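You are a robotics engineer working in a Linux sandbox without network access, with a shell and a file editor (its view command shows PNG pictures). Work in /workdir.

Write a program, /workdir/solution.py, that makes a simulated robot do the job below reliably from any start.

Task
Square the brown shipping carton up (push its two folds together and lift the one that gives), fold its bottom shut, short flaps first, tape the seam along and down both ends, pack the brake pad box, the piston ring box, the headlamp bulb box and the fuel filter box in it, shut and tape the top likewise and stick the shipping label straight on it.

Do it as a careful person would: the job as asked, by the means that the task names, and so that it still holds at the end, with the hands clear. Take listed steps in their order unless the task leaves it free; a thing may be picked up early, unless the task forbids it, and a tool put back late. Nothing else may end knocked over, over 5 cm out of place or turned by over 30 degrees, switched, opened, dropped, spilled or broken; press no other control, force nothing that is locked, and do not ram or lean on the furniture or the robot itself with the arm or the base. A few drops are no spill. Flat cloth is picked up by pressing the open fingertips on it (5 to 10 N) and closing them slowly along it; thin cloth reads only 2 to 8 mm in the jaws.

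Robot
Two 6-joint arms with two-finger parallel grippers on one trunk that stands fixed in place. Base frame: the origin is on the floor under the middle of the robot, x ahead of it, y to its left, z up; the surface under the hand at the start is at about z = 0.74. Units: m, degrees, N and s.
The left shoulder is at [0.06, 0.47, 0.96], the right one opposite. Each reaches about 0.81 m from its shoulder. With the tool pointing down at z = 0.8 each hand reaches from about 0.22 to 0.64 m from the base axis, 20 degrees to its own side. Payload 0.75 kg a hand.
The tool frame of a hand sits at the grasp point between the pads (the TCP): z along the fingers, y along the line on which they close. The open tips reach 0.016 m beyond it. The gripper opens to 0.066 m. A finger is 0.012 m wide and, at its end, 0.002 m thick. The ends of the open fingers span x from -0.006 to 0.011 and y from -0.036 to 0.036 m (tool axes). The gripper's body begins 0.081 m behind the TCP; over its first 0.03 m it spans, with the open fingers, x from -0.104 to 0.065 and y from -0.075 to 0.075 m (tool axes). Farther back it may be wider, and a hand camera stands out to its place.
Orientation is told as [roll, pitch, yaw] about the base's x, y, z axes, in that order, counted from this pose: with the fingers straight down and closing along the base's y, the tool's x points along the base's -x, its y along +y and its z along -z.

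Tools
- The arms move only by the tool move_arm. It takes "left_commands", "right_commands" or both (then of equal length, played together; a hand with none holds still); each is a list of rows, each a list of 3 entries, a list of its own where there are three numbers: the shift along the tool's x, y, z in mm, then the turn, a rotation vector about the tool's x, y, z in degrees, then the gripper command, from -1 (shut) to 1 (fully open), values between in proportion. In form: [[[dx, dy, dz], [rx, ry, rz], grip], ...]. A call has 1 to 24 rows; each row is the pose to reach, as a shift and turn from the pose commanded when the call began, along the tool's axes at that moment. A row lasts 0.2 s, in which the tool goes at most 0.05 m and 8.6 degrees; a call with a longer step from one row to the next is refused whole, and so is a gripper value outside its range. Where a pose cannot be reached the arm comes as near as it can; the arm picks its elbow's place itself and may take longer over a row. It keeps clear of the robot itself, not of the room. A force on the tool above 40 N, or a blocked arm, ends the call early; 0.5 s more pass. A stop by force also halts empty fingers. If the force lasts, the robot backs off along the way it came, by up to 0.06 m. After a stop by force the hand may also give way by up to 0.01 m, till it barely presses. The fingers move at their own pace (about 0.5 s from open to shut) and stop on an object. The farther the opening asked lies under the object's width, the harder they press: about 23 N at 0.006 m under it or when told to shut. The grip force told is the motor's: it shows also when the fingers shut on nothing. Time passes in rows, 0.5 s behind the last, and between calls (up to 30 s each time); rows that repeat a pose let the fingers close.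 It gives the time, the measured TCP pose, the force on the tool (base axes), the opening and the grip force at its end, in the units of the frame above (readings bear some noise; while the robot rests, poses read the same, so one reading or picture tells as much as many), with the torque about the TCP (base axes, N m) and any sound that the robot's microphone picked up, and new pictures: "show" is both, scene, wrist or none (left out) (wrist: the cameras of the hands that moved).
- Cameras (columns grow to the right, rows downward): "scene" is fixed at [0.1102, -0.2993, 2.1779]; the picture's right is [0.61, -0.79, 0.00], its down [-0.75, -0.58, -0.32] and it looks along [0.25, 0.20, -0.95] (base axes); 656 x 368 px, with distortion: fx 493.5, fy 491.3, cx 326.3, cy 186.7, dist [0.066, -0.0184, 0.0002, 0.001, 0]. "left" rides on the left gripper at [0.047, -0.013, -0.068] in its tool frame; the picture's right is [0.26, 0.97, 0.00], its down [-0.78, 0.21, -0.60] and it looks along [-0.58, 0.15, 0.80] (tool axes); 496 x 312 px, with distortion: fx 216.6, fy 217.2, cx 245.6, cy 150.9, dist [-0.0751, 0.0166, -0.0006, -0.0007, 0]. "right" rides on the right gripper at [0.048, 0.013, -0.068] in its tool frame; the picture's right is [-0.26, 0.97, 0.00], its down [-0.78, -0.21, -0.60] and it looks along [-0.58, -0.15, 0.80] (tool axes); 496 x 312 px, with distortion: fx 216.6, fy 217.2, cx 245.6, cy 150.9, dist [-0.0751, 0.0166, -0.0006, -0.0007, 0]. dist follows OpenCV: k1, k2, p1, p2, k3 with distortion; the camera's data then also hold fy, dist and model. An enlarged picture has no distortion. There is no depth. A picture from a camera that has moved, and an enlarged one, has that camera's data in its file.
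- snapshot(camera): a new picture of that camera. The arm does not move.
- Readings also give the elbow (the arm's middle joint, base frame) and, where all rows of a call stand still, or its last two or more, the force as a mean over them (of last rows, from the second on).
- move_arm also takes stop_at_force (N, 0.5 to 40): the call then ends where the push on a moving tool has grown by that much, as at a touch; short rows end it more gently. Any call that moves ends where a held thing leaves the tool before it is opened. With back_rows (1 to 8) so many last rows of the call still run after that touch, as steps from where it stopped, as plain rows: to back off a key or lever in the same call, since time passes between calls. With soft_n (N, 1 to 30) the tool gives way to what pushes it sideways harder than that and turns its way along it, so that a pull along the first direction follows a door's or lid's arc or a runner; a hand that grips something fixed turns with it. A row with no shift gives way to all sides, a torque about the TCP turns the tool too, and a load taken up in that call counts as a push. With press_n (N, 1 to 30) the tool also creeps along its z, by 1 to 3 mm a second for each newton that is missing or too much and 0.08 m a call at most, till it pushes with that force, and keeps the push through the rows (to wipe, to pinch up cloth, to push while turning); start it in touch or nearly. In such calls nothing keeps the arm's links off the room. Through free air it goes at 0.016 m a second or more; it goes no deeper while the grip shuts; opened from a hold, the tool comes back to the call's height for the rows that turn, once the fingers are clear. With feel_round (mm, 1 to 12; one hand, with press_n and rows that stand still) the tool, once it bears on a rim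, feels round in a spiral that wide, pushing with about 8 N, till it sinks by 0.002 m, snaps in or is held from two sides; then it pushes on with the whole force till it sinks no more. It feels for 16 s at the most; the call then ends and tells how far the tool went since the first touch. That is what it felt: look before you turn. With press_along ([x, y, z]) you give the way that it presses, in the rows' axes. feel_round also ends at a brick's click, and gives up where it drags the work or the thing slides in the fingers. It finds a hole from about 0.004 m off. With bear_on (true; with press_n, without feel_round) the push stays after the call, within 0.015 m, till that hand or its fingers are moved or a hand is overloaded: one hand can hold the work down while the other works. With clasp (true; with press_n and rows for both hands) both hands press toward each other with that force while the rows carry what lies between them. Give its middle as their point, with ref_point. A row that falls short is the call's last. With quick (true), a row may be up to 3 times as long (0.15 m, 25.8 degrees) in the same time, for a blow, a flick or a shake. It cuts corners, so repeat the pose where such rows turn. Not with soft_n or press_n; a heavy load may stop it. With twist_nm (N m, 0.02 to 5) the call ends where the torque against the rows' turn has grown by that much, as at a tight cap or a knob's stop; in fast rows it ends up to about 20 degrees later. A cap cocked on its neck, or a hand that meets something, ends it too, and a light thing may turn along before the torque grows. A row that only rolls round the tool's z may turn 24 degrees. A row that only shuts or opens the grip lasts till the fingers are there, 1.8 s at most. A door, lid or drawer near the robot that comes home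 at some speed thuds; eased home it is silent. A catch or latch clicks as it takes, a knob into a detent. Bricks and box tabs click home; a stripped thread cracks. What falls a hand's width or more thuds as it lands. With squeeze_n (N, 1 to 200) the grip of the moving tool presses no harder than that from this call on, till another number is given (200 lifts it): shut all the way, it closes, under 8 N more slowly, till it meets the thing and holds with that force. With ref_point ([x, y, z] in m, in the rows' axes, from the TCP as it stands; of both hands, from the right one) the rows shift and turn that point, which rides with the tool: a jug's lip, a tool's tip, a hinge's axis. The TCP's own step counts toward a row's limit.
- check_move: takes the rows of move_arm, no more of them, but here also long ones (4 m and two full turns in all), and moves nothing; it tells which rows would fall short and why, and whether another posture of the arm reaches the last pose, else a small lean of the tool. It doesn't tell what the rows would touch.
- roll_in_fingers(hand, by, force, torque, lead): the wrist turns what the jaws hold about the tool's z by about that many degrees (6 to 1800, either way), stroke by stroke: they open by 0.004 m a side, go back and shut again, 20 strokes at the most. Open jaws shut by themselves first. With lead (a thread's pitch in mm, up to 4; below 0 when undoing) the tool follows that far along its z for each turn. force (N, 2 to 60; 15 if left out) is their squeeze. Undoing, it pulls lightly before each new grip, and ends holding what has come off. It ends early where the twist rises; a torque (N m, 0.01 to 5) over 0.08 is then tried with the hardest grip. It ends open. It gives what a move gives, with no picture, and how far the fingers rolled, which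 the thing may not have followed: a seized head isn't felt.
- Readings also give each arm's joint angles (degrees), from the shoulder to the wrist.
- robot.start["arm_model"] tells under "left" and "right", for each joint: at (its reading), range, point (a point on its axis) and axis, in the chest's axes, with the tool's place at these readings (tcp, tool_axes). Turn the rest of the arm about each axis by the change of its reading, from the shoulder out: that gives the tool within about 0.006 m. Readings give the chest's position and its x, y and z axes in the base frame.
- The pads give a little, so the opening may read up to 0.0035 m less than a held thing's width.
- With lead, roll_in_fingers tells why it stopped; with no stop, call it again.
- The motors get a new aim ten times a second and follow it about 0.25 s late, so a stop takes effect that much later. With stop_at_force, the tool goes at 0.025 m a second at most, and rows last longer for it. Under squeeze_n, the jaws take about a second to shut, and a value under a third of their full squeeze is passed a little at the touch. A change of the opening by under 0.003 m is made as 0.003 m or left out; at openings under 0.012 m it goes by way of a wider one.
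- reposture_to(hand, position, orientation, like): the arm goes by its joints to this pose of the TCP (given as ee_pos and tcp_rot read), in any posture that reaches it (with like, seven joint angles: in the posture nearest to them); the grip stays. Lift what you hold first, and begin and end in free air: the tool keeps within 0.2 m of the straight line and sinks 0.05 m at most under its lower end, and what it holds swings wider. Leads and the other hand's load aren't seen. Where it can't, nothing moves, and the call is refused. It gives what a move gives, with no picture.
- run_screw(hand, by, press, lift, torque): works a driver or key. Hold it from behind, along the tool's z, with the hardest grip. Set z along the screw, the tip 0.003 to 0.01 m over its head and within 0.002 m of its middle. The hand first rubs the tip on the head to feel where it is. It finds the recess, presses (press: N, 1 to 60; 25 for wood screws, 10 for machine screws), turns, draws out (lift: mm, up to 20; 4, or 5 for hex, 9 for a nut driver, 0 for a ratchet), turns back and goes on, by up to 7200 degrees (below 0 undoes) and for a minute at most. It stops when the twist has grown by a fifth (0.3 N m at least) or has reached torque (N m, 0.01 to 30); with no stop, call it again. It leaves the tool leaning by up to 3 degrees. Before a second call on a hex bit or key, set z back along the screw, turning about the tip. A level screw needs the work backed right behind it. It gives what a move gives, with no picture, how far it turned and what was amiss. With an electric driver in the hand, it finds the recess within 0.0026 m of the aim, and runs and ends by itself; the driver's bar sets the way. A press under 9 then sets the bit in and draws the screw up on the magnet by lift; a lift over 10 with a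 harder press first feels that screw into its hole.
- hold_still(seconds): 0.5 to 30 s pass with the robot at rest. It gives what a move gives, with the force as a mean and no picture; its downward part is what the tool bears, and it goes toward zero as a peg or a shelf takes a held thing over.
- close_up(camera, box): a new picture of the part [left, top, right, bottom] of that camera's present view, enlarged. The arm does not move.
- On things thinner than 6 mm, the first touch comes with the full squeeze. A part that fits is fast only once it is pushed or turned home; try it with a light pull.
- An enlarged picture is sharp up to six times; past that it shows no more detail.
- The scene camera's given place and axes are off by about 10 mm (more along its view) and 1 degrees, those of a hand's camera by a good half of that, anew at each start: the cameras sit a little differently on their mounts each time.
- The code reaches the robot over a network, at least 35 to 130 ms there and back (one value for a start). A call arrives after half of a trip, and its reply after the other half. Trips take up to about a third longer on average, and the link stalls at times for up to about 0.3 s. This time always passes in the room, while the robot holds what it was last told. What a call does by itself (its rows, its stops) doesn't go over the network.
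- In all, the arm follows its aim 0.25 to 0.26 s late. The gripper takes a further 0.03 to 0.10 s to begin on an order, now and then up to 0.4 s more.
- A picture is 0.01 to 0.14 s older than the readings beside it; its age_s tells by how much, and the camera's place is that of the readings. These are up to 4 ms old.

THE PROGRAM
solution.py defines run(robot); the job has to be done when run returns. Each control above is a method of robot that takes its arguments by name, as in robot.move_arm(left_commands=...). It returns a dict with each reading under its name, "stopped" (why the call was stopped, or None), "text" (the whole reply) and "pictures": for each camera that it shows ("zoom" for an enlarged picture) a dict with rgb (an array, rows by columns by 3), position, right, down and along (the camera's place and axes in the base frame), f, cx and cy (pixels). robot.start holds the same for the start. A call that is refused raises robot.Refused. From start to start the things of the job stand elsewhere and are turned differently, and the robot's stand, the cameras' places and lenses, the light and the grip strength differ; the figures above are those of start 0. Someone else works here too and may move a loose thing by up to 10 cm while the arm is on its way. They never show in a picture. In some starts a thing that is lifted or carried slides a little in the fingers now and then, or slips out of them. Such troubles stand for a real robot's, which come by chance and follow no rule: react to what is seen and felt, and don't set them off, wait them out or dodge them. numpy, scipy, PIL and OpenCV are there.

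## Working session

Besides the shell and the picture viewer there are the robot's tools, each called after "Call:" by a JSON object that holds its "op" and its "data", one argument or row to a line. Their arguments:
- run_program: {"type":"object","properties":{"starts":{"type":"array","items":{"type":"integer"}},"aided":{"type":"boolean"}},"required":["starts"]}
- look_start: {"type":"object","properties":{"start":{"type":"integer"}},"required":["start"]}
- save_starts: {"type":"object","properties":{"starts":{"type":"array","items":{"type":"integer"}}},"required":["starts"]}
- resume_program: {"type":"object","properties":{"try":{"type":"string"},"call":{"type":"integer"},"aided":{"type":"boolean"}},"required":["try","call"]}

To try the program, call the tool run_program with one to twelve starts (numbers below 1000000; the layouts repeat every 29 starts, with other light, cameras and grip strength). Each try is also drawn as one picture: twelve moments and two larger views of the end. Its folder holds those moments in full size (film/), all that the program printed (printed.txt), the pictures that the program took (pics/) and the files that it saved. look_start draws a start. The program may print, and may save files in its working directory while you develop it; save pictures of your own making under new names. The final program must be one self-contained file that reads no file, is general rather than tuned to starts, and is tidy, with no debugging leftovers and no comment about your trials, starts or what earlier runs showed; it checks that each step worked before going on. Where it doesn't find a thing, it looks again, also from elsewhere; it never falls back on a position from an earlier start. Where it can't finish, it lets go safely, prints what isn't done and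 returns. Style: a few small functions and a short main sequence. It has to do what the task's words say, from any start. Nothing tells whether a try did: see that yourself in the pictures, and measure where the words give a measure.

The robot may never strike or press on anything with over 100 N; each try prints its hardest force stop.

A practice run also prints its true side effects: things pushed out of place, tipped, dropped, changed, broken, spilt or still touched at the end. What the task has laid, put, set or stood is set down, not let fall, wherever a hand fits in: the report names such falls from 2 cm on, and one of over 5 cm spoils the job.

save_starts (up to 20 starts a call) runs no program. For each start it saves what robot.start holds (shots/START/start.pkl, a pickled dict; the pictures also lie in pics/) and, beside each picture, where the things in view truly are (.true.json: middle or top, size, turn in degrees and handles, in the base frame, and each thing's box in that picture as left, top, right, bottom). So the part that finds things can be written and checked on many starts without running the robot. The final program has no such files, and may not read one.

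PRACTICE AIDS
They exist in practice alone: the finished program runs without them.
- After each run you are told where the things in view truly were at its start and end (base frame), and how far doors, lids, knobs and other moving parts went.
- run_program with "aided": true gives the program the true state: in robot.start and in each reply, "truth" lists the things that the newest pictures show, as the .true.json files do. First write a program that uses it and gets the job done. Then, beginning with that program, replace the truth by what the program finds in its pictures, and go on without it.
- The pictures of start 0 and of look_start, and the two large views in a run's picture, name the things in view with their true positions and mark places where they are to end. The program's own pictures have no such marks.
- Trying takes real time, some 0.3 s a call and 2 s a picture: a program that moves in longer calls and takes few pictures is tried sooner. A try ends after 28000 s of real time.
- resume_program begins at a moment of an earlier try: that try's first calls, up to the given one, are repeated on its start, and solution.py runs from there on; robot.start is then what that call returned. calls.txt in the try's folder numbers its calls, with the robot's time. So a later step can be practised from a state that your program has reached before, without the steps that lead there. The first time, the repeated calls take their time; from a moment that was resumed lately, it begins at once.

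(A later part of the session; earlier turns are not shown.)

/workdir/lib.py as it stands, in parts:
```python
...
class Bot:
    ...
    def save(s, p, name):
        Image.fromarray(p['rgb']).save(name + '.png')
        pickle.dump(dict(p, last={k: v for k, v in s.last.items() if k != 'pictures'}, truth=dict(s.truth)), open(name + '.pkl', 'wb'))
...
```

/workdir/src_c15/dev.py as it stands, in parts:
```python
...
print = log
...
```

```bash
cd /workdir && sed -n 420,940p src/job.py
```

```text
    return pose(carton.on_flap(flap, *spot) + 0.008 * heading(carton.az + 90), lean(azimuth(-carton.hinge(flap)[:3, 0]), tilt, -90 * SIDE[hand]))


def bend_in(job):
    """Straddles both short flaps and bends them so far that they spring back to level.

    An upright flap would shove the light carton along, so it is first bent alone, with the other hand against the opposite wall.
    """
    def placed(hand, angle):
        if hand not in flaps:
            return at_end(carton, hand, 40, 0, -0.02, np.interp(angle - start, (-14, 0), (0.03, 0.003)))
        state = replace(carton, shear=np.interp(angle, (5, 60), (carton.shear, 90)))
        tilt = np.interp(angle, (20, 60, 110, 150), (18, 26, 22, 6))
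        return at_end(state, hand, tilt, angle, 0.06, 0.002) @ pose(-SIDE[hand] * jaw_width(angle) / 2 * Y)

    def push(hand, angle):
        force = np.interp(angle - flaps.get(hand, start), (-4, 12), (0, 4.5))
        return folding(carton, SHORT_FLAPS[hand], *((angle, force) if hand in flaps else (0, force * np.interp(angle, (20, 80), (1, 0)))))

    def hands(angle):
        return {hand: placed(hand, angle) for hand in SIDE}

    spread(job)
    arms, carton = job.arms, job.carton
    flaps = {hand: carton.flaps[SHORT_FLAPS[hand]] for hand in (RIGHT, LEFT)}
    flaps = next(({hand: angle} for hand, angle in flaps.items() if angle < 30), flaps)
    start, last = min(flaps.values()), 156 if len(flaps) == 2 else 108
    angles = (start, *sweep(start + 10, last, 15), last)
    arms.grip({hand: opened(jaw_width(start - 14)) if hand in flaps else SHUT for hand in SIDE}, 1)
    come_down(job, [*map(hands, (start - 14, *angles))])
    for angle in angles:
        arms.grips.update({hand: opened(jaw_width(angle)) for hand in flaps})
        arms.track(hands(angle), {hand: push(hand, angle) for hand in SIDE}, firm=False)
    arms.wait(3.5)
    arms.relax()
    way = [{hand: placed(hand, angle if hand in flaps else start - 14) for hand in SIDE} for angle in sweep(last - 6, 95, 20)]
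    arms.move(together([*way, lifted(way[-1], 0.13)]), 0.1)
    rests = {SHORT_FLAPS[hand]: 0.58 * last for hand in flaps}
    job.expect(flaps=tuple(rests.get(flap, angle) for flap, angle in enumerate(carton.flaps)))


def fold_short_flaps(job):
    job.until(lambda: min(job.look(loose=SHORT_FLAPS.values()).flaps[:2]) > 83, lambda: bend_in(job), 'fold the short flaps', tries=6)


def on_top(job, along, across, az=58, tilt=54):
    """The right hand's pose on the shut carton, coming from its right side."""
    return pose(job.carton.point(along, across, FACE + 0.003), lean(job.carton.az + az, tilt))


def bear_on(arms, frame, force):
    height = max(arms.pose(RIGHT)[2, 3] - frame[2, 3], 0.016)
    arms.reach({RIGHT: shifted(frame, height * Z)}, 0.08, 0.004)
    arms.lag[RIGHT][2] = SAG
    arms.move({RIGHT: [shifted(frame, 0.01 * Z), arms.pushing(RIGHT, frame, -force * Z)]}, 0.04)


def spanning_seam(job):
    return on_top(job, -0.067, 0.003, 40)


def beside_seam(job):
    return on_top(job, -0.01, -0.062)


def bend_shut(job):
    """Folds both long flaps down with fingertips that stand square enough to grip; the right hand then spans the seam."""
    arms, carton = job.arms, job.carton
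    askew = azimuth(carton.point(0, 0, 0) - SHOULDER[LEFT]) + 24  # in line with the forearm the wrist would have to flip

    def hands(angle, off=0.003):
        radius, tilt = np.interp(angle, (50, 90), (0.066, 0.056)), np.interp(angle, (0, 60), (66, 42))
        ways = {LEFT: askew, RIGHT: carton.az + np.interp(angle, (20, 80), (72, 58))}
        return {hand: pose(carton.on_flap(flap, angle, radius, off), lean(ways[hand], tilt)) for hand, flap in LONG_FLAPS.items()}

    def pushes(angle, force):
        return {hand: folding(carton, flap, angle, force) for hand, flap in LONG_FLAPS.items()}

    start = min(*carton.flaps[2:], SPRUNG[LEFT_FLAP])
    angles = sweep(start, 90, 9)
    later = [{**hands(90), RIGHT: frame} for frame in (spanning_seam(job), beside_seam(job))]
    arms.grip({LEFT: SHUT, RIGHT: SHUT}, 1)
    come_down(job, [hands(start, 0.035), *map(hands, angles), *later], 0.08)
    for angle in angles:
        arms.track(hands(angle), pushes(angle, np.interp(angle - start, (0, 30), (1, 4.5))), firm=False)
    last = hands(90)
    arms.track(last, pushes(90, 10))
    job.expect(flaps=(90, 90, 90, 90))
    arms.wait(4)
    arms.shift({RIGHT: 0.062 * Z}, 0.05)
    arms.grip({RIGHT: OPEN}, 1)
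    bear_on(arms, spanning_seam(job), 12)
    arms.move({LEFT: [shifted(last[LEFT], 0.02 * Z), backed(last[LEFT], 0.12)]})


def shut_and_hold(job):
    job.look(replace(job.carton, flaps=SPRUNG), loose=LONG_FLAPS.values())
    bend_shut(job)
    view = next(job.views(*job.carton.bounds(), [LEFT]))
    (carton, merit), (_, against) = (view.carton(replace(job.carton, flaps=(90, 90, 90, left)), reach=0.01) for left in (90, SPRUNG[LEFT_FLAP]))
    if against > merit + 10 or job.arms.pose(RIGHT)[2, 3] > carton.point(0, 0, FACE + 0.016)[2]:
        raise Trouble('a long flap is not down')
    if merit > 6 and apart(carton.level, job.carton.level)[0] < 0.015:
        job.expect(**vars(carton))


def steady(job):
    """Bears on the carton beside the seam with the right hand, so that the gun neither pushes it away nor tips it."""
    job.arms.grip({RIGHT: SHUT}, 1)
    job.arms.travel(RIGHT, shifted(beside_seam(job), 0.04 * Z))
    bear_on(job.arms, beside_seam(job), 15)


def gun_at(job, along, up, tilt, across=0.0, side=0.0):
    """The left hand's pose for the gun's roller here on the carton, its handle tilted forward and to the left."""
    upright = np.column_stack([-Z, -X, Y])
    return job.carton.frame @ pose(vec(along, across, up), turn(Y, tilt) @ upright @ turn(Y, side)) @ GUN_HELD


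def gun_grip(job):
    """The left hand's pose on the lying gun, leant off the carton as far as the hand's width calls for."""
    grip, room = job.gun @ GUN_GRIP, to_gun(job, job.carton.point(0.124, 0.089, 0))
    return turned(grip, grip[:3, 3], job.gun[:3, 0], -np.interp(room, (0.068, 0.096), (15, 0)))


def gun_way(job):
    """From above the gun's place to the carton's left side."""
    grip = gun_grip(job)
    return [shifted(grip, 0.13 * Z + 0.04 * job.gun[:3, 0]), pose(vec(*grip[:2, 3], 1.04), lean(0, 5, 180)),
            gun_at(job, 0.04, 0.1, 10, 0.18)]


def grasp(arms, hand, grip, look, height):
    """Lowers an open hand to a grip, once a look from just above finds the thing between the fingers."""
    for _ in range(3):
        arms.reach({hand: shifted(grip, height * Z)}, 0.08)
        before, grip = grip, look()
        if np.less(apart(before, grip), (0.006, 5)).all():
            arms.reach({hand: shifted(grip, 0.6 * height * Z)}, 0.08)
            arms.approach({hand: grip})
            return arms.reach({hand: grip})
    raise Trouble('it does not keep its place')


def check_hold(arms, hand, width):
    if abs(arms.opening(hand) - width) > 0.007:
        arms.grip({hand: OPEN})
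        raise Trouble('the fingers missed it')


def take_gun(job):
    """Lifts the handle in an easy grip, so that it swings to its stop on the hand, and only then grips hard."""
    def look():
        job.gun = first_found('tape gun', 3, [job.sight.wrist(LEFT).gun(place_of(job.gun), (0.04, 0.04))])
        return gun_grip(job)

    arms = job.arms
    find_gun(job, [LEFT])
    arms.grip({LEFT: OPEN}, 1)
    arms.travel(LEFT, shifted(gun_grip(job), 0.12 * Z), gun_grip(job), *gun_way(job))
    grasp(arms, LEFT, look(), look, 0.055)
    arms.grip({LEFT: SHUT}, 7, squeeze_n=18)
    check_hold(arms, LEFT, 0.02)
    way = gun_way(job)
    arms.move({LEFT: [shifted(gun_grip(job), 0.07 * Z + 0.012 * job.gun[:3, 0]), way[0]]}, 0.08)
    arms.grip({LEFT: SHUT}, 4, squeeze_n=200)
    arms.tool[LEFT] = inv(GUN_HELD)[:3, 3]
    arms.move({LEFT: way[1:]}, 0.12)


def put_gun_back(job):
    arms, job.gun = job.arms, job.gun_home
    arms.move({LEFT: gun_way(job)[::-1]}, 0.12)
    arms.tool[LEFT] = 0 * Z
    arms.reach({LEFT: shifted(gun_grip(job), 0.004 * Z)}, 0.06)
    arms.grip({LEFT: 0.4})
    arms.move({LEFT: shifted(gun_grip(job), 0.15 * Z)})


def take_hold(job, frame, way, forces):
    """Presses the roller on the card, harder and then to either side, until the tape is heard to take."""
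    arms = job.arms
    for aside in np.outer(job.lane + vec(0, 0.016, -0.016), job.carton.frame[:3, 1]):
        arms.relax([LEFT])
        arms.reach({LEFT: shifted(frame, aside - 0.024 * way)}, 0.08, 0.004)
        for force in forces:
            arms.heard = ''
            arms.track({LEFT: shifted(frame, aside)}, {LEFT: force * way})
            if 'rip' in arms.heard:
                return aside, force
        arms.move({LEFT: shifted(frame, aside - 0.024 * way)}, 0.08)
    raise Trouble('the tape did not take')


def roll_off(job, frames, way, forces, least=0):
    """Lays tape along these poses, close enough to leave no gap, until the roller runs off the edge of the face that it presses on."""
    arms, way = job.arms, job.carton.frame[:3, :3] @ way
    aside, force = take_hold(job, frames[0], way, forces)
    depths = []
    for frame in frames:
        arms.track({LEFT: shifted(frame, aside)}, {LEFT: max(force + 1.5, least) * way})
        depths.append(-arms.error(LEFT, frame) @ way)
        if depths[-1] > np.median(depths) + 0.014:
            break
    arms.relax([LEFT])


def tape_top(job, end):
    """From the middle of the seam to one end."""
    start, tilts = (0.035, (20, 10)) if end > 0 else (0.045, (10, 0))
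    job.arms.reach({LEFT: gun_at(job, start, 0.095, tilts[0])}, 0.1, 0.005)
    frames = [gun_at(job, start + end * gone, FACE + 0.012, np.interp(gone, (0, 0.06), tilts), 0, 1)
              for gone in np.arange(0, 0.18 - end * start, 0.013)]
    roll_off(job, frames, -Z, (5, 8, 10), 10)
    job.arms.move({LEFT: gun_at(job, end * 0.165, 0.05, tilts[1])}, 0.08)


def tape_wall(job, end):
    """Down first and then up over the edge, since the roller may be a finger's width higher or lower than the arm reads."""
    tilt, side = (58, 3) if end > 0 else (-6, 0)
    job.arms.reach({LEFT: [gun_at(job, end * 0.17, 0.09, 10), gun_at(job, end * 0.17, 0.03, tilt, 0, side)]}, 0.1, 0.005)
    frames = [gun_at(job, end * 0.136, up, tilt, 0, side) for up in (0.022, 0.008, -0.006, *np.arange(-0.006, 0.11, 0.007))]
    roll_off(job, frames, -end * X, (3, 5.5, 7, 8.5))
    job.arms.move({LEFT: gun_at(job, end * 0.11, 0.105, tilt, 0, side)}, 0.06)


def lay_tape(job):
    """Makes the strokes that are still wanting. The first holds the flaps, and frees the right hand from the seam."""
    arms = job.arms
    try:
        for stroke, end in job.bare:
            stroke(job, end)
            job.expect(taped=True)
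            if arms.grips[RIGHT] == OPEN:
                arms.shift({RIGHT: 0.04 * Z})
                steady(job)
    finally:
        if arms.holds(LEFT):
            roller = at(inv(job.carton.frame) @ arms.pose(LEFT), arms.tool[LEFT])
            arms.shift({LEFT: max(0.11 - roller[2], 0) * Z}, 0.08)
            arms.move({LEFT: gun_at(job, roller[0] / 2, 0.11, 0, 0.1)}, 0.1, 25)
            put_gun_back(job)


def seal(job, lane):
    """The gun sits a little differently in each grip, so each try aims at another lane across the seam."""
    job.lane = lane
    job.attempt(lambda: (steady if job.carton.taped else shut_and_hold)(job), 'hold the long flaps shut')
    job.attempt(lambda: take_gun(job), 'take the tape gun', hands=[LEFT])
    lay_tape(job)
    job.arms.draw_back(RIGHT)


def shows_tape(spots, *views):
    """Glare can give tape the colour of card in one view."""
    return all(any(view.contrast(spot) > 0.07 for view in views) for spot in spots)


def bare_strokes(job):
    """Looks from above and from both ends, every 2 cm, for strokes that have left a place bare."""
    carton = job.look()
    above = job.sight.scene(carton.point(0, 0, FACE), 0.2)
    for hand, end in SIDE.items():
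        job.arms.grip({hand: OPEN}, 1)
        job.arms.travel(hand, pose(carton.point(end * 0.24, 0, FACE + 0.05), lean(carton.az + 90 + 90 * end, 0)))
        view = job.sight.wrist(hand)
        if not shows_tape(carton.frame @ [pose(vec(end * along, 0, FACE)) for along in np.arange(0.01, 0.12, 0.02)], view, above):
            yield tape_top, end
        if not shows_tape(carton.frame @ [pose(vec(end * 0.124, 0, FACE - down), turn(Y, 90 * end)) for down in (0.012, 0.03, 0.048)], view):
            yield tape_wall, end


def is_sealed(job):
    job.bare = [(stroke, end) for end in (1, -1) for stroke in (tape_top, tape_wall)]
    if job.carton.taped:
        job.expect(flaps=(90, 90, 90, 90))
        job.bare = list(bare_strokes(job))
        job.expect(taped=any((tape_top, end) not in job.bare for end in (1, -1)))
    return not job.bare


def shut_and_tape(job):
    lanes = cycle((0.003, 0.012, -0.007))
    spread(job)
    job.until(lambda: is_sealed(job), lambda: seal(job, next(lanes)), 'shut and tape the carton', tries=6)


def clasping(middle, az, roll, tilt, gap=0.0):
    """Both hands on the end walls; fingertips hold only when they stand nearly square to the card."""
    aims = {LEFT: turn(X, -50) @ lean(180, tilt - 6, 180), RIGHT: turn(X, -38) @ lean(0, tilt)}
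    return {hand: pose(middle, turn(Z, az) @ turn(X, roll)) @ pose(side * (0.126 + gap) * X, aims[hand]) for hand, side in SIDE.items()}


def lay_down(job):
    """Clasps the taped carton near one side, so that it swings over when lifted, and lays it down open end first."""
    arms, az, first = job.arms, job.carton.az, job.carton.point(0, 0.06, 0.004)
    goal = Carton(0.44, at(job.gun, GUN_HANDLE)[1] - 0.32, 90, lying=True, based=True)
    shift = vec(0.39, goal.y, first[2]) - first
    way = [(first, az, 0, 72)] * 2
    way += [(first + share * shift + 0.02 * Z, az + share * (90 - az), 0, 72 + 14 * share) for share in (0, 0.3, 0.6, 1)]
    way += [(vec(x, goal.y, TABLE + height), 90, roll, tilt) for x, height, roll, tilt in (
        (0.405, 0.175, 18, 86), (0.42, 0.192, 36, 86), (0.43, 0.205, 52, 86), (0.44, 0.215, 62, 86),
        (0.44, 0.185, 62, 84), (0.44, 0.16, 62, 80), (0.44, 0.147, 62, 80), (0.44, 0.142, 62, 80))]
    arms.grip({LEFT: SHUT, RIGHT: SHUT}, 1)
    come_down(job, [clasping(*way[0], 0.025), *(clasping(*step) for step in way)], 0.09)
    arms.move(clasping(*way[0]), 0.04)
    for step in way:
        arms.track(clasping(*step), {hand: -9 * side * heading(step[1]) for hand, side in SIDE.items()})
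    arms.move(clasping(*way[-1]), 0.05)
    arms.shift({hand: vec(0, 0.02 * side, 0.008) for hand, side in SIDE.items()}, 0.05)
    arms.move(lifted(clasping(*way[-1][:3], 60, 0.04), 0.1))
    job.carton = goal
    job.expect()


def tip_over(job):
    before, tumbled = job.carton, Carton(0.46, job.carton.y, 90, based=True)
    turned_only = replace(before, x=0.46, az=90)
    job.until(lambda: job.look(before, tumbled, turned_only).based, lambda: lay_down(job), 'tip the carton over')
    job.place = work_place(job.gun, 0.555)


def berth(job, name):
    """Where a box is to stand: three lengthwise in a row and the last across them, clear of the short flaps' swing."""
    across, up, az = {BRAKE: (-0.04, 0, 0), RING: (0.04, 0, 0), BULB: (0, 0, 0), FILTER: (0, GOODS[BULB][2], 90)}[name]
    return job.carton.frame @ pose(vec(0, across, FLOOR + up + GOODS[name][2] / 2), turn(Z, az))


def placing(job, name):
    """The hand's pose at a box's berth, leant off the flaps and toward the shoulder, and its hold on the box."""
    box = berth(job, name)
    across = at(inv(job.carton.frame), box[:3, 3])[1]
    top = (GOODS[name][2] / 2 - 0.017) * Z
    if name == FILTER:
        hold = pose(top, lean(0, 0))
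        return within_reach(RIGHT, box @ pose(0 * Z, turn(Z, 180)) @ hold), hold
    hold = pose(top, lean(0, 15))
    return within_reach(RIGHT, box @ pose(abs(across) / 6 * Z, turn(X, 350 * across)) @ hold), hold


def over_flaps(frame):
    return shifted(frame, (TABLE + 0.255 - frame[2, 3]) * Z)


def pick(job, name, destination, hold):
    def effort(box):
        grip = shifted(box @ hold, 0.03 * Z)
        return 20 * apart(grip, within_reach(RIGHT, grip))[1] + norm(postures(RIGHT, grip)[0] - postures(RIGHT, destination)[0])

    def look():
        seen = first_found(name, 2.5, [job.sight.wrist(RIGHT).box(name, box[2, 3] - GOODS[name][2] / 2)])
        job.goods[name] = pose(seen[:3, 3], box[:3, :3] @ turn(Z, wrapped(azimuth(seen[:3, 0]) - azimuth(box[:3, 0]), 180)))
        return job.goods[name] @ hold

    arms, box = job.arms, min((job.goods[name] @ pose(0 * Z, turn(Z, az)) for az in (0, 180)), key=effort)
    arms.grip({RIGHT: OPEN}, 1)
    arms.travel(RIGHT, shifted(box @ hold, 0.09 * Z), box @ hold)
    grasp(arms, RIGHT, box @ hold, look, 0.04)
    arms.grip({RIGHT: SHUT}, 5)
    check_hold(arms, RIGHT, GOODS[name][1])
    arms.move({RIGHT: [shifted(arms.goal(RIGHT), 0.06 * Z), over_flaps(arms.goal(RIGHT))]})


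def lower_into(job, frame, short):
    """Comes down into the carton, to a little short of a pose, and gives the way out."""
    above = shifted(over_flaps(frame), 0.012 * heading(job.carton.az))
    job.arms.travel(RIGHT, above, frame)
    job.arms.reach({RIGHT: [blend(above, frame, 0.7), shifted(frame, short * Z)]}, 0.1)
    return [shifted(frame, 0.03 * Z), above]


def part_boxes(job):
    """Opens the fingers between the two flat boxes, which slides them to the walls."""
    arms, frame = job.arms, job.carton.frame @ pose((FLOOR + 0.008) * Z, lean(0, 15))
    arms.grip({RIGHT: SHUT}, 1)
    way_out = lower_into(job, frame, 0.03)
    arms.reach({RIGHT: frame}, 0.05)
    for width in (0.02, 0.032, 0.043, 0.02):
        arms.grip({RIGHT: opened(width)}, 1)
    arms.move({RIGHT: way_out})
    job.look()


def put_in(job, name):
    if name == BULB:
        part_boxes(job)
    pick(job, name, *placing(job, name))
    with suppress(Trouble):
        job.confirm()
    arms, frame = job.arms, placing(job, name)[0]
    way_out = lower_into(job, frame, 0.015)
    arms.move({RIGHT: shifted(frame, -0.003 * Z)}, 0.04)
    arms.grip({RIGHT: opened(GOODS[name][1] + 0.014)})
    arms.move({RIGHT: way_out})
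    job.goods[name] = berth(job, name)


def inside(job, frame):
    return box_distance(frame[:3, 3], job.carton.level, vec(0.11, 0.08, 1)) < 0


def look_at_box(job, name, place, az, distance):
    floor = BOARD if box_distance(place[:3, 3], *job.board) < 0 else TABLE
    if inside(job, place):
        floor, distance = berth(job, name)[2, 3] - GOODS[name][2] / 2, 0.21
    target = vec(*place[:2, 3], floor + 0.02)
    return job.peer(RIGHT, target, lean(azimuth(target - SHOULDER[RIGHT]) + az, 0), distance).box(name, floor)


def box_sightings(job, name):
    """Looks for a box where it should be, where less proof will do, then on the board, in the carton and between them."""
    board, carton = job.board[0], job.carton.level
    for az in (-20, 30):
        if name in job.goods:
            box, merit = look_at_box(job, name, job.goods[name], az, 0.13)
            yield box, merit * (2 if merit and apart(box, job.goods[name])[0] < 0.025 else 1)
        for place in (board, carton, pose((board + carton)[:3, 3] / 2)):
            hint, merit = look_at_box(job, name, place, az, 0.24)
            if merit > 1.5 and hint[1, 3] < job.carton.y + 0.13:
                yield look_at_box(job, name, hint, az, 0.13)


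def packed(job, name):
    job.look()
    job.goods[name] = first_found(name, 4, box_sightings(job, name))
    return inside(job, job.goods[name])


def pack(job):
    for name in GOODS:
        job.until(lambda: packed(job, name), lambda: put_in(job, name), f'pack the {name}', tries=4)


def label_hand(job, hang):
    """The left hand's pose when the label's free end touches the left flap and the rest stands at this angle."""
    end = job.carton.point(-LABEL[0] / 2, 0.038, FACE + 0.003)
    toward = heading(job.carton.az) * np.cos(np.radians(hang)) + Z * np.sin(np.radians(hang))
    return pose(end + (LABEL[0] - 0.012) * toward, lean(job.carton.az - 180, 46, -90))


def take_label(job):
    """Pinches the edge that stands out from the feeder, and brings the label over the carton from its far end."""
    guess = place_of(job.gun_home @ pose(GUN_HANDLE + (0.155, 0.164, 0)))
    views = job.views(pose(vec(*guess[:2], FEEDER)), vec(0.1, 0.1, 0.01))
    label = first_found('label', 5, (view.label(FEEDER, guess, (0.11, 0.11)) for view in views))
    label = first_found('label', 5, [job.peer(LEFT, label[:3, 3], lean(0, 30, -90), 0.13).label(FEEDER, place_of(label), (0.03, 0.03))])
    arms, along = job.arms, label[:3, 0]
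    pinch, over = label @ pose(vec(0.012 - LABEL[0] / 2, 0, -0.002), lean(0, 68, -90)), shifted(label_hand(job, 40), 0.03 * Z)
    before = shifted(pinch, 0.008 * Z - 0.036 * along)
    way = [shifted(pinch, vec(*rise)) for rise in ((-0.02, 0, 0.04), (-0.04, 0, 0.14))]
    way += [pose(blend(way[-1], over, share)[:3, 3], lean((job.carton.az - 180) * share, 68 - 22 * share, -90)) for share in np.linspace(0.1, 1, 10)]
    arms.grip({LEFT: 0.3}, 1)
    arms.travel(LEFT, shifted(before, 0.08 * Z), before, pinch, *way, label_hand(job, 0))
    arms.reach({LEFT: before})
    arms.reach({LEFT: pinch}, 0.05)
    arms.grip({LEFT: SHUT}, 4)
    arms.move({LEFT: way[:2]}, 0.05)
    arms.move({LEFT: way[2:]})
    arms.reach({LEFT: over})


def stick_label(job):
    """Lays the label down from its free end, holds it there while the left hand lets go, and presses it on."""
    arms = job.arms
    take_label(job)
    for hang in (40, 30, 20, 10, 0):
        arms.track({LEFT: label_hand(job, hang)})
    arms.grip({RIGHT: SHUT}, 1)
    above = pose(job.carton.point(-0.035, 0.038, FACE + 0.06), lean(job.carton.az + 58, 42))
    arms.travel(RIGHT, above)
    bear_on(arms, on_top(job, -0.035, 0.038, tilt=40), 8)
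    arms.grip({LEFT: -0.7})
    last = label_hand(job, 0)
    arms.move({LEFT: [shifted(last, 0.022 * heading(job.carton.az) + 0.008 * Z),
                      pose(job.carton.point(0.08, 0.08, FACE + 0.08), lean(job.carton.az - 160, 35, -65))]}, 0.04)
    for along in (0, 0.04):
        arms.shift({RIGHT: 0.015 * Z})
        bear_on(arms, on_top(job, along, 0.038, tilt=40), 8)
    arms.withdraw()


def is_labelled(job):
    carton = job.look()
    middle = carton.frame @ pose(vec(0, 0.038, FACE))
    label, merit = job.sight.scene(middle[:3, 3], 0.2).label(middle[2, 3], place_of(middle), (0.04, 0.04))
    if merit > 13 and abs(wrapped(place_of(label)[2] - carton.az, 180)) > 8:
        raise Trouble('the label has stuck askew')
    return merit > 13


def put_label_on(job):
    job.until(lambda: is_labelled(job), lambda: stick_label(job), 'stick the label on')


STEPS = (('find the things', survey),
         ('square the carton up', square_up),
         ('stand it bottom up', stand_up),
         ('spread the long bottom flaps', spread),
         ('fold the short bottom flaps', fold_short_flaps),
         ('shut and tape the bottom', shut_and_tape),
         ('tip it over', tip_over),
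         ('stand it top up', stand_up),
         ('spread the long top flaps', spread),
         ('pack the four boxes', pack),
         ('fold the short top flaps', fold_short_flaps),
         ('shut and tape the top', shut_and_tape),
         ('stick the label on', put_label_on))


def run(robot):
    job = Job(robot)
    for done, (_, step) in enumerate(STEPS):
        try:
            step(job)
        except Exception as trouble:
            job.arms.withdraw()
            print(f'Stopped: {trouble}. Not done:', ', '.join(what for what, _ in STEPS[done:]))
            return
    print('The carton is packed, taped and labelled.')
```

```bash
cd /workdir && ls runs/165_start1005 runs/165_start1005/film | head -60; sed -n 40,75p runs/165_start1005/calls.txt | cut -c1-260; cat src/dev.py | head -120
```

```text
runs/165_start1005:
calls.txt
film
film.png
pics
printed.txt
solution.py

runs/165_start1005/film:
00_0s.png
01_20s.png
02_37s.png
03_64s.png
04_86s.png
05_115s.png
06_147s.png
07_179s.png
08_214s.png
09_275s.png
10_324s.png
11_381s.png
40 107.4 s move_arm
41 108.7 s move_arm
42 109.7 s move_arm
43 109.7 s snapshot
44 115.3 s move_arm
45 116.3 s move_arm
46 116.3 s snapshot
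47 119.0 s move_arm
48 119.9 s move_arm
49 120.0 s snapshot
50 124.8 s move_arm
51 125.8 s move_arm
52 125.8 s snapshot
53 131.3 s move_arm
54 136.7 s move_arm
55 138.1 s move_arm
56 139.1 s move_arm
57 139.1 s snapshot
58 139.2 s close_up
59 140.5 s close_up
60 141.7 s move_arm
61 147.2 s move_arm
62 152.6 s move_arm
63 154.0 s move_arm
64 157.2 s move_arm
65 160.4 s move_arm
66 165.9 s move_arm
67 170.4 s move_arm
68 171.2 s reposture_to
69 171.4 s close_up
70 173.8 s move_arm
71 179.3 s move_arm
72 184.7 s move_arm
73 188.5 s move_arm
74 189.5 s move_arm
75 189.6 s snapshot


# ================================================================ development shim (not in the final program)
import sys, pickle, base64, builtins, traceback, time
from PIL import Image
np.set_printoptions(precision=3, suppress=True, linewidth=220)
TRUTH, FRESH, DEV = {}, {}, dict(n=0, step='', shots=0)
def log(*a):
    with open('log.txt', 'a') as f: builtins.print(*a, file=f)
print = log

class Spy:
    """Wraps the robot: counts calls, keeps the truth, saves pictures."""
    def __init__(s, robot):
        s.robot, s.start, s.Refused = robot, dict(robot.start), robot.Refused; s.note(robot.start)
        if 'STATE' in globals(): s.start = {**s.hold_still(seconds=.5), 'pictures': {c: s.snapshot(camera=c)['pictures'][c] for c in (LEFT, RIGHT, SCENE)}}
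    def note(s, r):
        if 'left_ee_pos' in r: DEV['last'] = {k: v for k, v in r.items() if k != 'pictures'}
        if r.get('truth') and r.get('pictures'):
            FRESH.clear(); FRESH.update({t['name'].replace('brown shipping carton ', ''): t for t in r['truth']}); TRUTH.update(FRESH)
        return r
    def __getattr__(s, name):
        def f(**k):
            DEV['n'] += 1
            try: r = s.note(getattr(s.robot, name)(**k))
            except s.Refused as e: log('   REFUSED', DEV['n'], name, str(e)[:300]); raise
            extra = [l for l in r.get('text', '').split('\n') if not l.startswith(('left_', 'right_', 'chest', 'time_s', 'stops so', 'left joints allow', 'right joints allow')) and l.strip()]
            if extra and name not in ('snapshot', 'close_up') and not all(l.startswith('heard') for l in extra): log('   NOTE', DEV['n'], ' | '.join(extra)[:300])
            return r
        return f

def native():
    """Carton from the truth: frame (x to left wall, y to back wall, z to top), shear, flap angles."""
    s = TRUTH['left wall']['now']
    for k in ('back wall', 'right wall', 'left wall'):
        if k in FRESH: s = 180 - FRESH[k]['now'] if k == 'back wall' else FRESH[k]['now']
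    e = vec(-np.cos(np.radians(s)), np.sin(np.radians(s)), 0); o = vec(e[1], -e[0], 0)
    mid = {'left': .12 * X + .002 * o, 'right': -.12 * X - .002 * o, 'back': .085 * e + .002 * Y, 'front': -.085 * e - .002 * Y}
    A, B = [], []
    for src in (FRESH, TRUTH):
        for w, p in mid.items():
            if w + ' wall' in src: A.append(p); B.append(src[w + ' wall']['centre'])
            for end, sg in (('top', 1), ('bottom', -1)):
                if f'{w} {end} flap' in src: A.append(p + sg * Z * (.047 if w in ('left', 'right') else .051)); B.append(src[f'{w} {end} flap']['pivot'])
        if len(A) >= 3 and np.linalg.svd(np.array(A) - np.mean(A, 0))[1][1] > .02: break
    A, B = np.array(A), np.array(B); DEV['stale'] = src is TRUTH
    R = Rotation.align_vectors(B - B.mean(0), A - A.mean(0))[0].as_matrix()
    return pose(B.mean(0) - R @ A.mean(0), R), s

def true_carton(based, guess=None):
    N, s = native(); end = 'top' if based else 'bottom'
    lying = abs(N[2, 2]) < .7
    up = N[:3, 2] * (1 if based else -1)
    if not lying and up[2] < 0: end = 'bottom' if based else 'top'; up = -up
    sx = 1 if N[:3, 0] @ heading(60) > 0 else -1
    x = N[:3, 0] * sx; sy = 1 if np.cross(up, x) @ N[:3, 1] > 0 else -1
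    names = ('right', 'left')[::sx] + ('front', 'back')[::sy]
    fl = tuple(TRUTH.get(f'{w} {end} flap', {}).get('now', 0) for w in names)
    DEV['flaps seen'] = np.array([f'{w} {end} flap' in FRESH for w in names])
    if guess is not None and not lying: fl = tuple(f if f'{w} {end} flap' in FRESH else g for f, g, w in zip(fl, guess.flaps, names))
    DEV['tilt'] = round(np.degrees(np.arcsin(abs(N[2, 2])) if lying else np.arccos(min(1, abs(N[2, 2])))), 1); DEV['z'] = N[2, 3].round(3)
    return Carton(N[0, 3], N[1, 3], azimuth(x), s if sx * sy < 0 else 180 - s, lying, based and end == 'top', fl)

def true_gun(y=Y):
    if 'red tape gun' not in TRUTH:
        t = TRUTH['shipping label']; L = pose(vec(*t['centre'][:2], .778), turn(Z, t['yaw'] + 90)); return L @ pose(vec(-.155, -.164, 0) - GUN_HANDLE)
    t = TRUTH['red tape gun']; h = np.array(t['handles'][0]); d = unit(np.array(t['centre']) - h)
    z = unit(np.cross(d, y)); R = np.column_stack([d, np.cross(z, d), z]) @ turn(Z, -10.25)
    return pose(h - R @ GUN_HANDLE, R)

def show(c): return f'({c.x:.3f},{c.y:.3f}) az {c.az:.0f} sh {c.shear:.0f}{" lying" * bool(c.lying)}{" based" * bool(c.based)}' + (f' tilt {DEV.get("tilt")} z {DEV.get("z")}' if DEV.get('tilt', 0) > .5 else '') + (f' fl {np.round(c.flaps).astype(int)}' if max(abs(f - 90) for f in c.flaps) > 1.5 else '')

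def inside_text(c):
    out = []
    for k in GOODS:
        if k in TRUTH and c.based:
            p = at(inv(c.frame), TRUTH[k]['centre'])
            if abs(p[0]) < .15 and abs(p[1]) < .12: out.append(f'{k.split()[-2]}{"" if k in FRESH else "?"} {(p * 1000).round().astype(int)} y{wrapped(TRUTH[k]["yaw"] - c.az, 180):.0f}' + (f' t{TRUTH[k]["tilt"]}' if TRUTH[k]['tilt'] else ''))
    return ' '.join(out)

def changed(t):
    t = t.replace('?', '').replace('-0', '0'); same = t == DEV.get('inside'); DEV['inside'] = t; return '' if same else t

def keep(view, tag):
    DEV['view'] = view
    if SAVE: pickle.dump(dict(rgb=view.rgb.astype(np.uint8), view={k: view.__dict__[k] for k in ('focal', 'centre', 'frame', 'covered')}, truth=dict(TRUTH), fresh=dict(FRESH),
                              carton=DEV['job'].carton and vars(DEV['job'].carton), hands={h: DEV['job'].arms.pose(h) for h in SIDE}), open(f'{DEV["n"]:04d}_{DEV["step"]}_{tag}.pkl', 'wb'))
    return view
_scene, _wrist = Sight.scene, Sight.wrist
Sight.scene = lambda s, *a: keep(_scene(s, *a), 'scene')
Sight.wrist = lambda s, hand: keep(_wrist(s, hand), hand)
def refresh():
    if TRUTH: DEV['job'].arms.robot.snapshot(camera='scene')
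    return bool(TRUTH)
def mm(v): return (np.array(v) * 1000).round().astype(int)
def versus(c):
    if not refresh(): return ''
    t = true_carton(c.based, c); e = vec(1000 * (c.x - t.x), 1000 * (c.y - t.y), wrapped(c.az - t.az, 180), c.shear - t.shear, *np.subtract(c.flaps, t.flaps) * DEV['flaps seen'] * (not t.lying))
    if DEV['stale']: return ''
    if DEV['step'] == 'survey': return '' if 'looked' in DEV else str(e[:3].round())
    if 'gauge' not in DEV and (not c.lying or c.shear == FLAT): DEV['gauge'] = e[:2]; return f'gauge {e[:3].round()}'
    if c.lying != t.lying or c.based != t.based or DEV['tilt'] > 4 or (abs(e - np.r_[DEV.get('gauge', e[:2]), [0] * 6]) > (7, 7, 3, 7, 12, 12, 12, 12)).any(): return '!! TRUE ' + show(t)
    return ''
_first = first_found
def first_found(what, least, fits):
    ms = []
    def each():
        for f, m in fits: ms.append(round(m)); yield f, m
    try: f = _first(what, least, each())
    except Trouble: log(' ', DEV['n'], what, 'NOT FOUND', ms); raise
    if what == 'carton':
        DEV['tilt'] = 0; text = show(f); v = versus(f)
        key = vec(300 * f.x, 300 * f.y, f.az / 2, f.shear / 4, *np.divide(f.flaps, 5))
        if '!!' in v or 'gauge' in v or len(ms) > 1 or abs(key - DEV.get('looked', 999)).max() > 1.5: log(' ', DEV['n'], text, 'm', *ms, v); DEV['looked'] = key
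    else:
        t = TRUTH and (true_gun() if what == 'tape gun' else true_label() if what == 'label' else what in TRUTH and pose(TRUTH[what]['centre'], turn(Z, TRUTH[what]['yaw'] + 90 * (what == 'spares board'))))
        o = GUN_HANDLE * (what == 'tape gun')
        if DEV['step'] == 'survey' or len(ms) > 1 or norm(at(f, o) - DEV.get(what, 9)) > .008 or not isinstance(t, np.ndarray) or norm((at(f, o) - at(t, o))[:2] - DEV.get('gauge', 0) / 1000) > .006: log(' ', DEV['n'], what, mm(at(f, o))[:2], f'{azimuth(f[:3, 0]):.0f} m', *ms, *(['err', mm(at(f, o) - at(t, o)), round(wrapped(azimuth(f[:3, 0]) - azimuth(t[:3, 0]), 180))] if isinstance(t, np.ndarray) else []))
        DEV[what] = at(f, o)
    return f
```

```bash
cd /workdir && sed -n 120,230p src/dev.py; cp -r src src_c16; python3 -c "
from PIL import Image
ims=[Image.open(f'runs/165_start1005/film/{n}') for n in ('05_115s.png','06_147s.png','07_179s.png','00_0s.png')]
print(ims[0].size)
w,h=ims[0].size
o=Image.new('RGB',(2*w,2*h))
for i,m in enumerate(ims): o.paste(m,((i%2)*w,(i//2)*h))
o.save('v/a.png')"
```

```text
    return f
def true_label(): t = TRUTH['shipping label']; return pose(t['centre'], turn(Z, t['yaw'] + 90))
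_touch = Arms.touch
def touch(s, frames):
    r = _touch(s, frames); log('   touch', *(f'{h[0]} {1000 * (z - TABLE):.1f} F{np.round(s.reading[h + "_ft_force"][2]):.0f}' for h, z in r.items())); return r
Arms.touch = touch
_is_square = is_square
def is_square(job):
    r = _is_square(job)
    if job.carton.shear > 12: DEV['tilt'] = 0; log('   wrist', show(job.carton), versus(job.carton))
    return r
_take_hold = take_hold
def take_hold(job, *a):
    e = ''
    if refresh() and 'red tape gun' in FRESH:
        H = job.arms.pose(LEFT); T = true_gun(-H[:3, 1]); e = mm(T[:3, :3].T @ ((H @ inv(GUN_HELD) - T)[:3, 3] - (*DEV.get('gauge', vec(0, 0)) / 1000, 0)))
    aside, force = _take_hold(job, *a); DEV['held'] = DEV.get('held', '') + f' {e}{"" if abs(aside @ job.carton.frame[:3, 1] - job.lane) < .001 else " ASIDE%+d" % (1000 * aside @ job.carton.frame[:3, 1])} f{force}'
    return aside, force
_lay = lay_tape
def lay_tape(job):
    DEV['held'] = ''
    try: _lay(job)
    finally: log('   held', DEV['held'])
_sealed, _shows = is_sealed, shows_tape
def shows_tape(spots, *views): DEV['tape'].append(np.round([100 * max(v.contrast(p) for v in views) for p in spots]).astype(int)); return _shows(spots, *views)
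def is_sealed(job):
    DEV['tape'] = []; r = _sealed(job)
    if DEV['tape']: log('   tape' if r else '   BARE tape', *DEV['tape'])
    return r
_labelled = is_labelled
def is_labelled(job):
    r = _labelled(job)
    if refresh(): log('   labelled', r, label_extra(job.arms, true_carton(True)))
    return r
def named(f):
    def g(job, *a):
        before, DEV['step'] = DEV['step'], f.__name__
        try: return f(job, *a)
        finally: DEV['step'] = before
    return g
shut_and_hold, take_gun, lay_tape, put_gun_back, is_sealed, take_label = map(named, (shut_and_hold, take_gun, lay_tape, put_gun_back, is_sealed, take_label))
def see(job, tag, size=.2, up=.06):
    if 'DRY' not in globals(): Image.fromarray(_scene(job.sight, job.carton.level[:3, 3] + up * Z, size).rgb.astype(np.uint8)).save(f'{DEV["n"]:04d}_{DEV["step"]}_{tag}.png')

def probe(arms, tag=''):
    job = DEV['job']
    if 'DRY' in globals(): return
    arms.robot.snapshot(camera='scene'); c = true_carton(job.carton.based); S = inv(c.level); r = arms.reading
    hands = [f'{h[0].upper()} {(at(S, arms.pose(h)[:3, 3]) * 1000).round().astype(int)} F{(S[:3, :3] @ r[h + "_ft_force"]).round().astype(int)} g{arms.opening(h) * 1000:.0f}' for h in SIDE]
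    now = show(c); same = now == DEV.get('shown'); DEV['shown'] = now
    hands = [t for h, t in zip(SIDE, hands) if DEV.get(h) is None or norm(DEV[h] - arms.pose(h)[:3, 3]) > .002]; DEV.update({h: arms.pose(h)[:3, 3] for h in SIDE})
    if DEV['step'] == 'lay_tape': hands = []
    log(' ', DEV['n'], tag, *hands, '' if same else now, changed(inside_text(c)) if DEV['step'] == 'pack' else '', *([DEV['extra'](arms, c)] if DEV.get('extra') else []))

def gun_extra(arms, c):
    if arms.opening(LEFT) > .05 or arms.opening(LEFT) < .01 or 'red tape gun' not in FRESH: return ''
    G = inv(c.frame) @ true_gun(-arms.pose(LEFT)[:3, 1]); x = G[:3, 0]; H = inv(true_gun(-arms.pose(LEFT)[:3, 1])) @ arms.pose(LEFT)
    h = ' '.join(l[7:] for l in arms.reading['text'].splitlines() if l.startswith('heard'))
    E = at(inv(c.frame) @ arms.pose(LEFT), arms.tool[LEFT])
    return f'GUN {(G[:3, 3] * 1000).round().astype(int)} est {(E * 1000).round().astype(int)} lean {np.degrees(np.arctan2(-x[0], -x[2])):.0f} side {np.degrees(np.arcsin(-x[1])):.0f} piv {np.degrees(np.arctan2(H[0, 2], -H[2, 2])):.0f} tw {np.degrees(np.arcsin(H[1, 2])):.0f} F{(c.frame[:3, :3].T @ arms.reading["left_ft_force"]).round().astype(int)} d{(arms.aimed_joints(LEFT) - arms.joints(LEFT)).round().astype(int)} {h}'
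def label_extra(arms, c):
    l = FRESH.get('shipping label')
    return l and f"LABEL {(at(inv(c.frame), l['centre']) * 1000).round().astype(int)} yaw {wrapped(l['yaw'] + 90 - c.az, 180):.0f} tilt {l['tilt']}"
DEV['extra'] = lambda arms, c: (label_extra if 'label' in DEV['step'] else gun_extra)(arms, c)

_play = Arms.play
def play(s, rows, **o):
    if DEV['step'] not in VERBOSE or 'DRY' in globals(): return _play(s, rows, **o)
    n = len(next(iter(rows.values())))
    for k in range(0, n, CHUNK):
        try: _play(s, {h: f[k:k + CHUNK] for h, f in rows.items()}, **o)
        finally:
            if not DEV.get('quiet'): probe(s)
Arms.play = play
_reach = Arms.reach
def reach(s, *a, **k):
    DEV['quiet'] = True
    try: _reach(s, *a, **k)
    finally: DEV['quiet'] = False
    if DEV['step'] in VERBOSE: probe(s, 'reached')
Arms.reach = reach
_swing = Arms.swing
def swing(s, *a, **k):
    DEV['quiet'] = True
    try: _swing(s, *a, **k)
    finally: DEV['quiet'] = False
Arms.swing = swing

def run(robot):
    robot = Spy(robot); job = DEV['job'] = Job(robot); first = 0
    if 'STATE' in globals():
        st = min(pickle.loads(base64.b64decode(STATE)), key=lambda s: sum(norm(s['q'][h] - s['arms']['offsets'][h] - job.arms.joints(h)) for h in SIDE)); first = st['k']; DEV['n'] += st['n']; globals()['LAST'] = st['last']
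        job.__dict__.update(st['job']); job.arms.__dict__.update(st['arms']); TRUTH.update({**st['truth'], **TRUTH})
        if job.carton: job.carton = Carton(**job.carton); job.expect()
        job.bare = []; job.sight.__dict__.update(st['sight']); st['gauge'] is None or DEV.update(gauge=st['gauge'])
    for k, step in list(enumerate([s for _, s in STEPS] + [None]))[first:]:
        j = {a: b for a, b in job.__dict__.items() if a not in ('arms', 'sight', 'bare')}
        if job.carton: j['carton'] = dict(job.carton.__dict__)
        with open('state.pkl', 'ab') as f: pickle.dump(dict(k=k, n=DEV['n'], gauge=DEV.get('gauge'), job=j, truth=dict(TRUTH), q={h: job.arms.joints(h) for h in SIDE}, arms={a: b for a, b in job.arms.__dict__.items() if a not in ('robot', 'reading')}, sight={a: b for a, b in job.sight.__dict__.items() if a not in ('robot', 'arms', 'whole')}), f)
        if step is None or k > LAST: break
        DEV['step'] = step.__name__; log(f'== {k} {step.__name__} {DEV["n"]} t={job.arms.reading["time_s"]:.0f}')
        try: step(job)
        except Exception: log(traceback.format_exc()[-400:] if not isinstance(sys.exc_info()[1], Trouble) else f'FAILED {sys.exc_info()[1]}'); break
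        if step is pack and refresh(): log('  ', inside_text(true_carton(True)))
        if k == 0: log('   offsets', *(job.arms.offsets[h].round(1) for h in SIDE))
    log('== end call', DEV['n'], 't', job.arms.reading['time_s'])
(640, 400)
```

View /workdir/v/a.png

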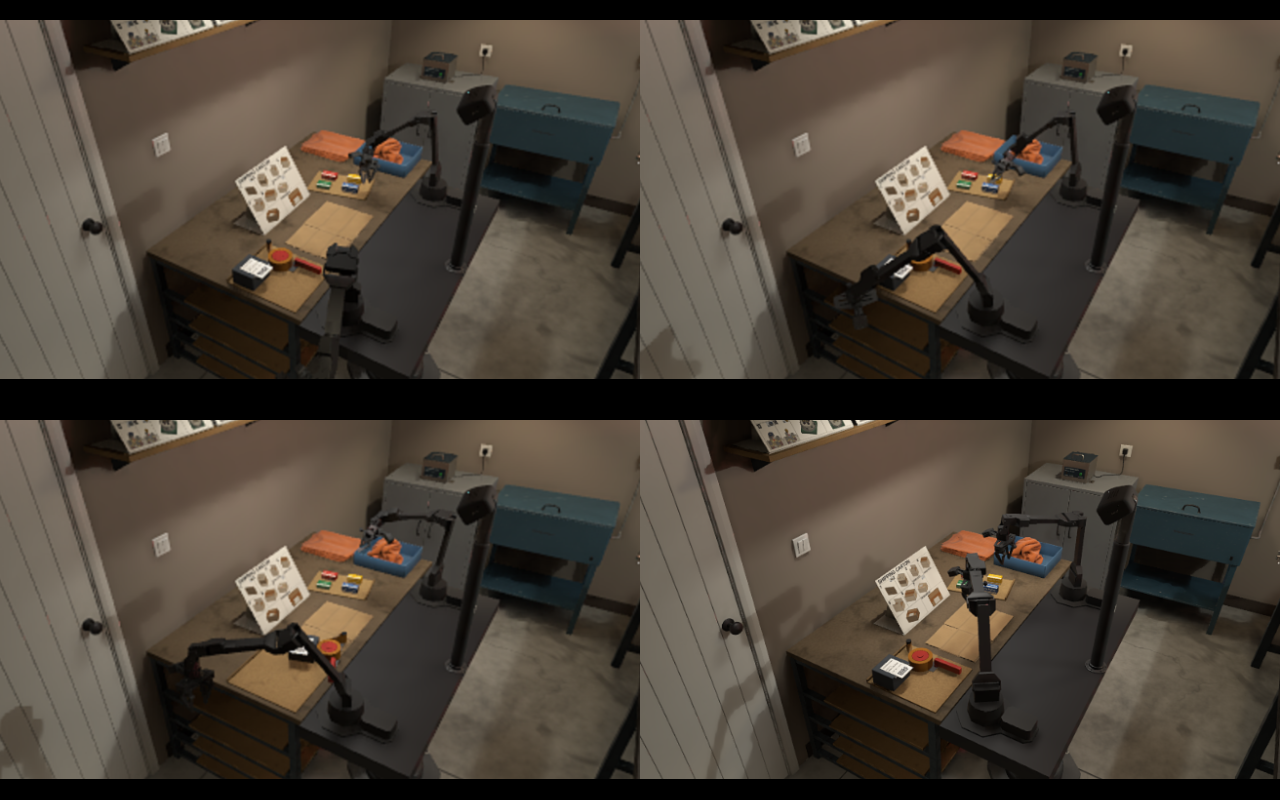

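```bash
cd /workdir && ./b.py -l 1 -v square_up -c 24 && cat ed.py && cat ctx.py && cat lg.sh brief.sh
```

```text
def sub(f, a, b):
    s = open(f).read(); assert s.count(a) == 1, (f, s.count(a), a[:60]); open(f, 'w').write(s.replace(a, b))
def cut(f, a, z, b):
    s = open(f).read(); i = s.index(a); j = s.index(z, i) if z else len(s); open(f, 'w').write(s[:i] + b + s[j:])
C, J, S, T, D = ('/workdir/src/' + n + '.py' for n in ('core', 'job', 'see', 'things', 'dev'))
import pickle, glob, sys, time, os, json
import numpy as np
np.set_printoptions(precision=3, suppress=True, linewidth=220)
R_ = lambda f: open('/workdir/src/' + f).read()
VERBOSE, CHUNK, LAST, SAVE, USE_TRUTH = [], 24, 99, False, True
exec(R_('core.py') + R_('things.py') + R_('see.py') + R_('job.py') + R_('dev.py').replace('print = log', ''))
cv2.setNumThreads(1)
from sheet import sheet as montage
def set_truth(truth, fresh=None):
    TRUTH.clear(); TRUTH.update(truth); FRESH.clear(); FRESH.update(truth if fresh is None else fresh)
def given(p): return pose(p['position'], np.column_stack([p[w] for w in ('right', 'down', 'along')]))
def draw(view, faces, im=None, col=(0, 255, 0), k=1):
    if im is None: im = cv2.resize(view.rgb.clip(0, 255).astype(np.uint8), None, fx=k, fy=k, interpolation=cv2.INTER_CUBIC)
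    w = view.outline(faces)[0]
    for p in view.pixels(w @ np.reshape(faces, (-1, 3))):
        if abs(p).max() < 5000: cv2.circle(im, tuple(((p + .5) * k - .5).round().astype(int).tolist()), 1, col, -1)
    return im
def delta(p): return pose(p[:3], cv2.Rodrigues(np.radians(p[3:6]))[0])
def world():
    faces = carton_faces(replace(true_carton(False), shear=FLAT), vec(0,0,2))
    for k in GOODS:
        if k in TRUTH: faces += list(at(pose(TRUTH[k]["centre"], turn(Z, TRUTH[k]["yaw"])), block(GOODS[k])))
    if 'shipping label' in TRUTH: faces += [sheet(LABEL, true_label())]
    return np.array(faces)
def start_truth(s):
    T = json.load(open(glob.glob(f'shots/{s}/pics/*scene*.true.json')[0])); T = T if isinstance(T, list) else T.get('things', T)
    set_truth({t['name'].replace('brown shipping carton ', ''): t for t in T}); return pickle.load(open(f'shots/{s}/start.pkl', 'rb'))
def cover(v, last):
    for hand in SIDE:
        c, r = arm_balls(hand, np.delete(last[hand + '_joint angles'], 2).astype(float))
        for p, a in zip(v.pixels(c), r * v.focal[0] / norm(c - v.eye, axis=1)): cv2.circle(v.covered, p.round().astype(int).tolist(), int(a), 1, -1)
def scene_fix(v, faces):
    """Transform that takes the given scene camera to the true one."""
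    pivot = vec(.45, 0, .75)
    def move(p): return pose(pivot) @ delta(p) @ pose(-pivot)
    shape = lambda p: at(move(p), faces)
    best = []
    for seed in range(6):
        p = (seed > 0) * np.random.default_rng(seed).normal(size=6) * vec(.015, .015, .003, .2, .2, .5)
        p = v.improve(shape, p, vec(.02, .02, .01, .3, .3, 1), COARSE, count=600)
        p = v.refine(shape, p, (.008, .008, .012, .4, .4, .8), count=400, cost=lambda p: ((p[..., 3:5] / .5) ** 2).sum(-1) * .5); best.append((v.support(shape(p)), p))
    return inv(move(max(best, key=lambda b: b[0])[1]))
exec(os.environ.get('SET', ''))
def saved(f):
    d = pickle.load(open(f, 'rb')); v = View.__new__(View); v.__dict__.update(d['view']); v.rgb = d['rgb'].astype(np.float32); set_truth(d['truth'], d['fresh'])
    d['carton'] = d['carton'] and Carton(**d['carton']); return v, d
def nearest(spec):
    run, n = spec.split('/'); return max((f for f in glob.glob(f'runs/{run}/0*.pkl') + glob.glob(f'runs/{run}/1*.pkl') if int(os.path.basename(f)[:4]) <= int(n)))
#!/bin/bash
# lg.sh [run] : logs of a run, shortened
r=${1:-$(ls runs | tail -1 | cut -c1-3)}
for d in runs/${r}_*; do echo "# $d"; sed -e 's/ tilt 0.0//; s/ fl \[0 0 0 0\]//; s/; the commanded pose is now the measured one//; s/  */ /g; s/\[ /[/g' $d/log.txt | cut -c1-${W:-170} | grep -v '^ *[~^]*$' | head -${N:-70}; done
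#!/bin/bash
# brief.sh RUN [START...] : only the noteworthy lines
r=$1; shift
for d in runs/${r}_start*; do s=${d##*start}; [ $# -gt 0 ] && [[ ! " $* " =~ " $s " ]] && continue
echo "# $s"; awk '/^==/{h=$2" "$3; next} /Trouble|FAILED|NOT FOUND|BARE|!!|REFUSED|NOTE|Traceback|Error|labelled|ASIDE|File/{if(h){print "  ["h"]"; h=""} print}' $d/log.txt | sed -e 's/ fl \[0 0 0 0\]//; s/; the commanded pose is now the measured one//; s/Trouble in trying to/T:/; s/  */ /g; s/\[ /[/g' | cut -c1-${W:-150} | head -${N:-30}; done
```

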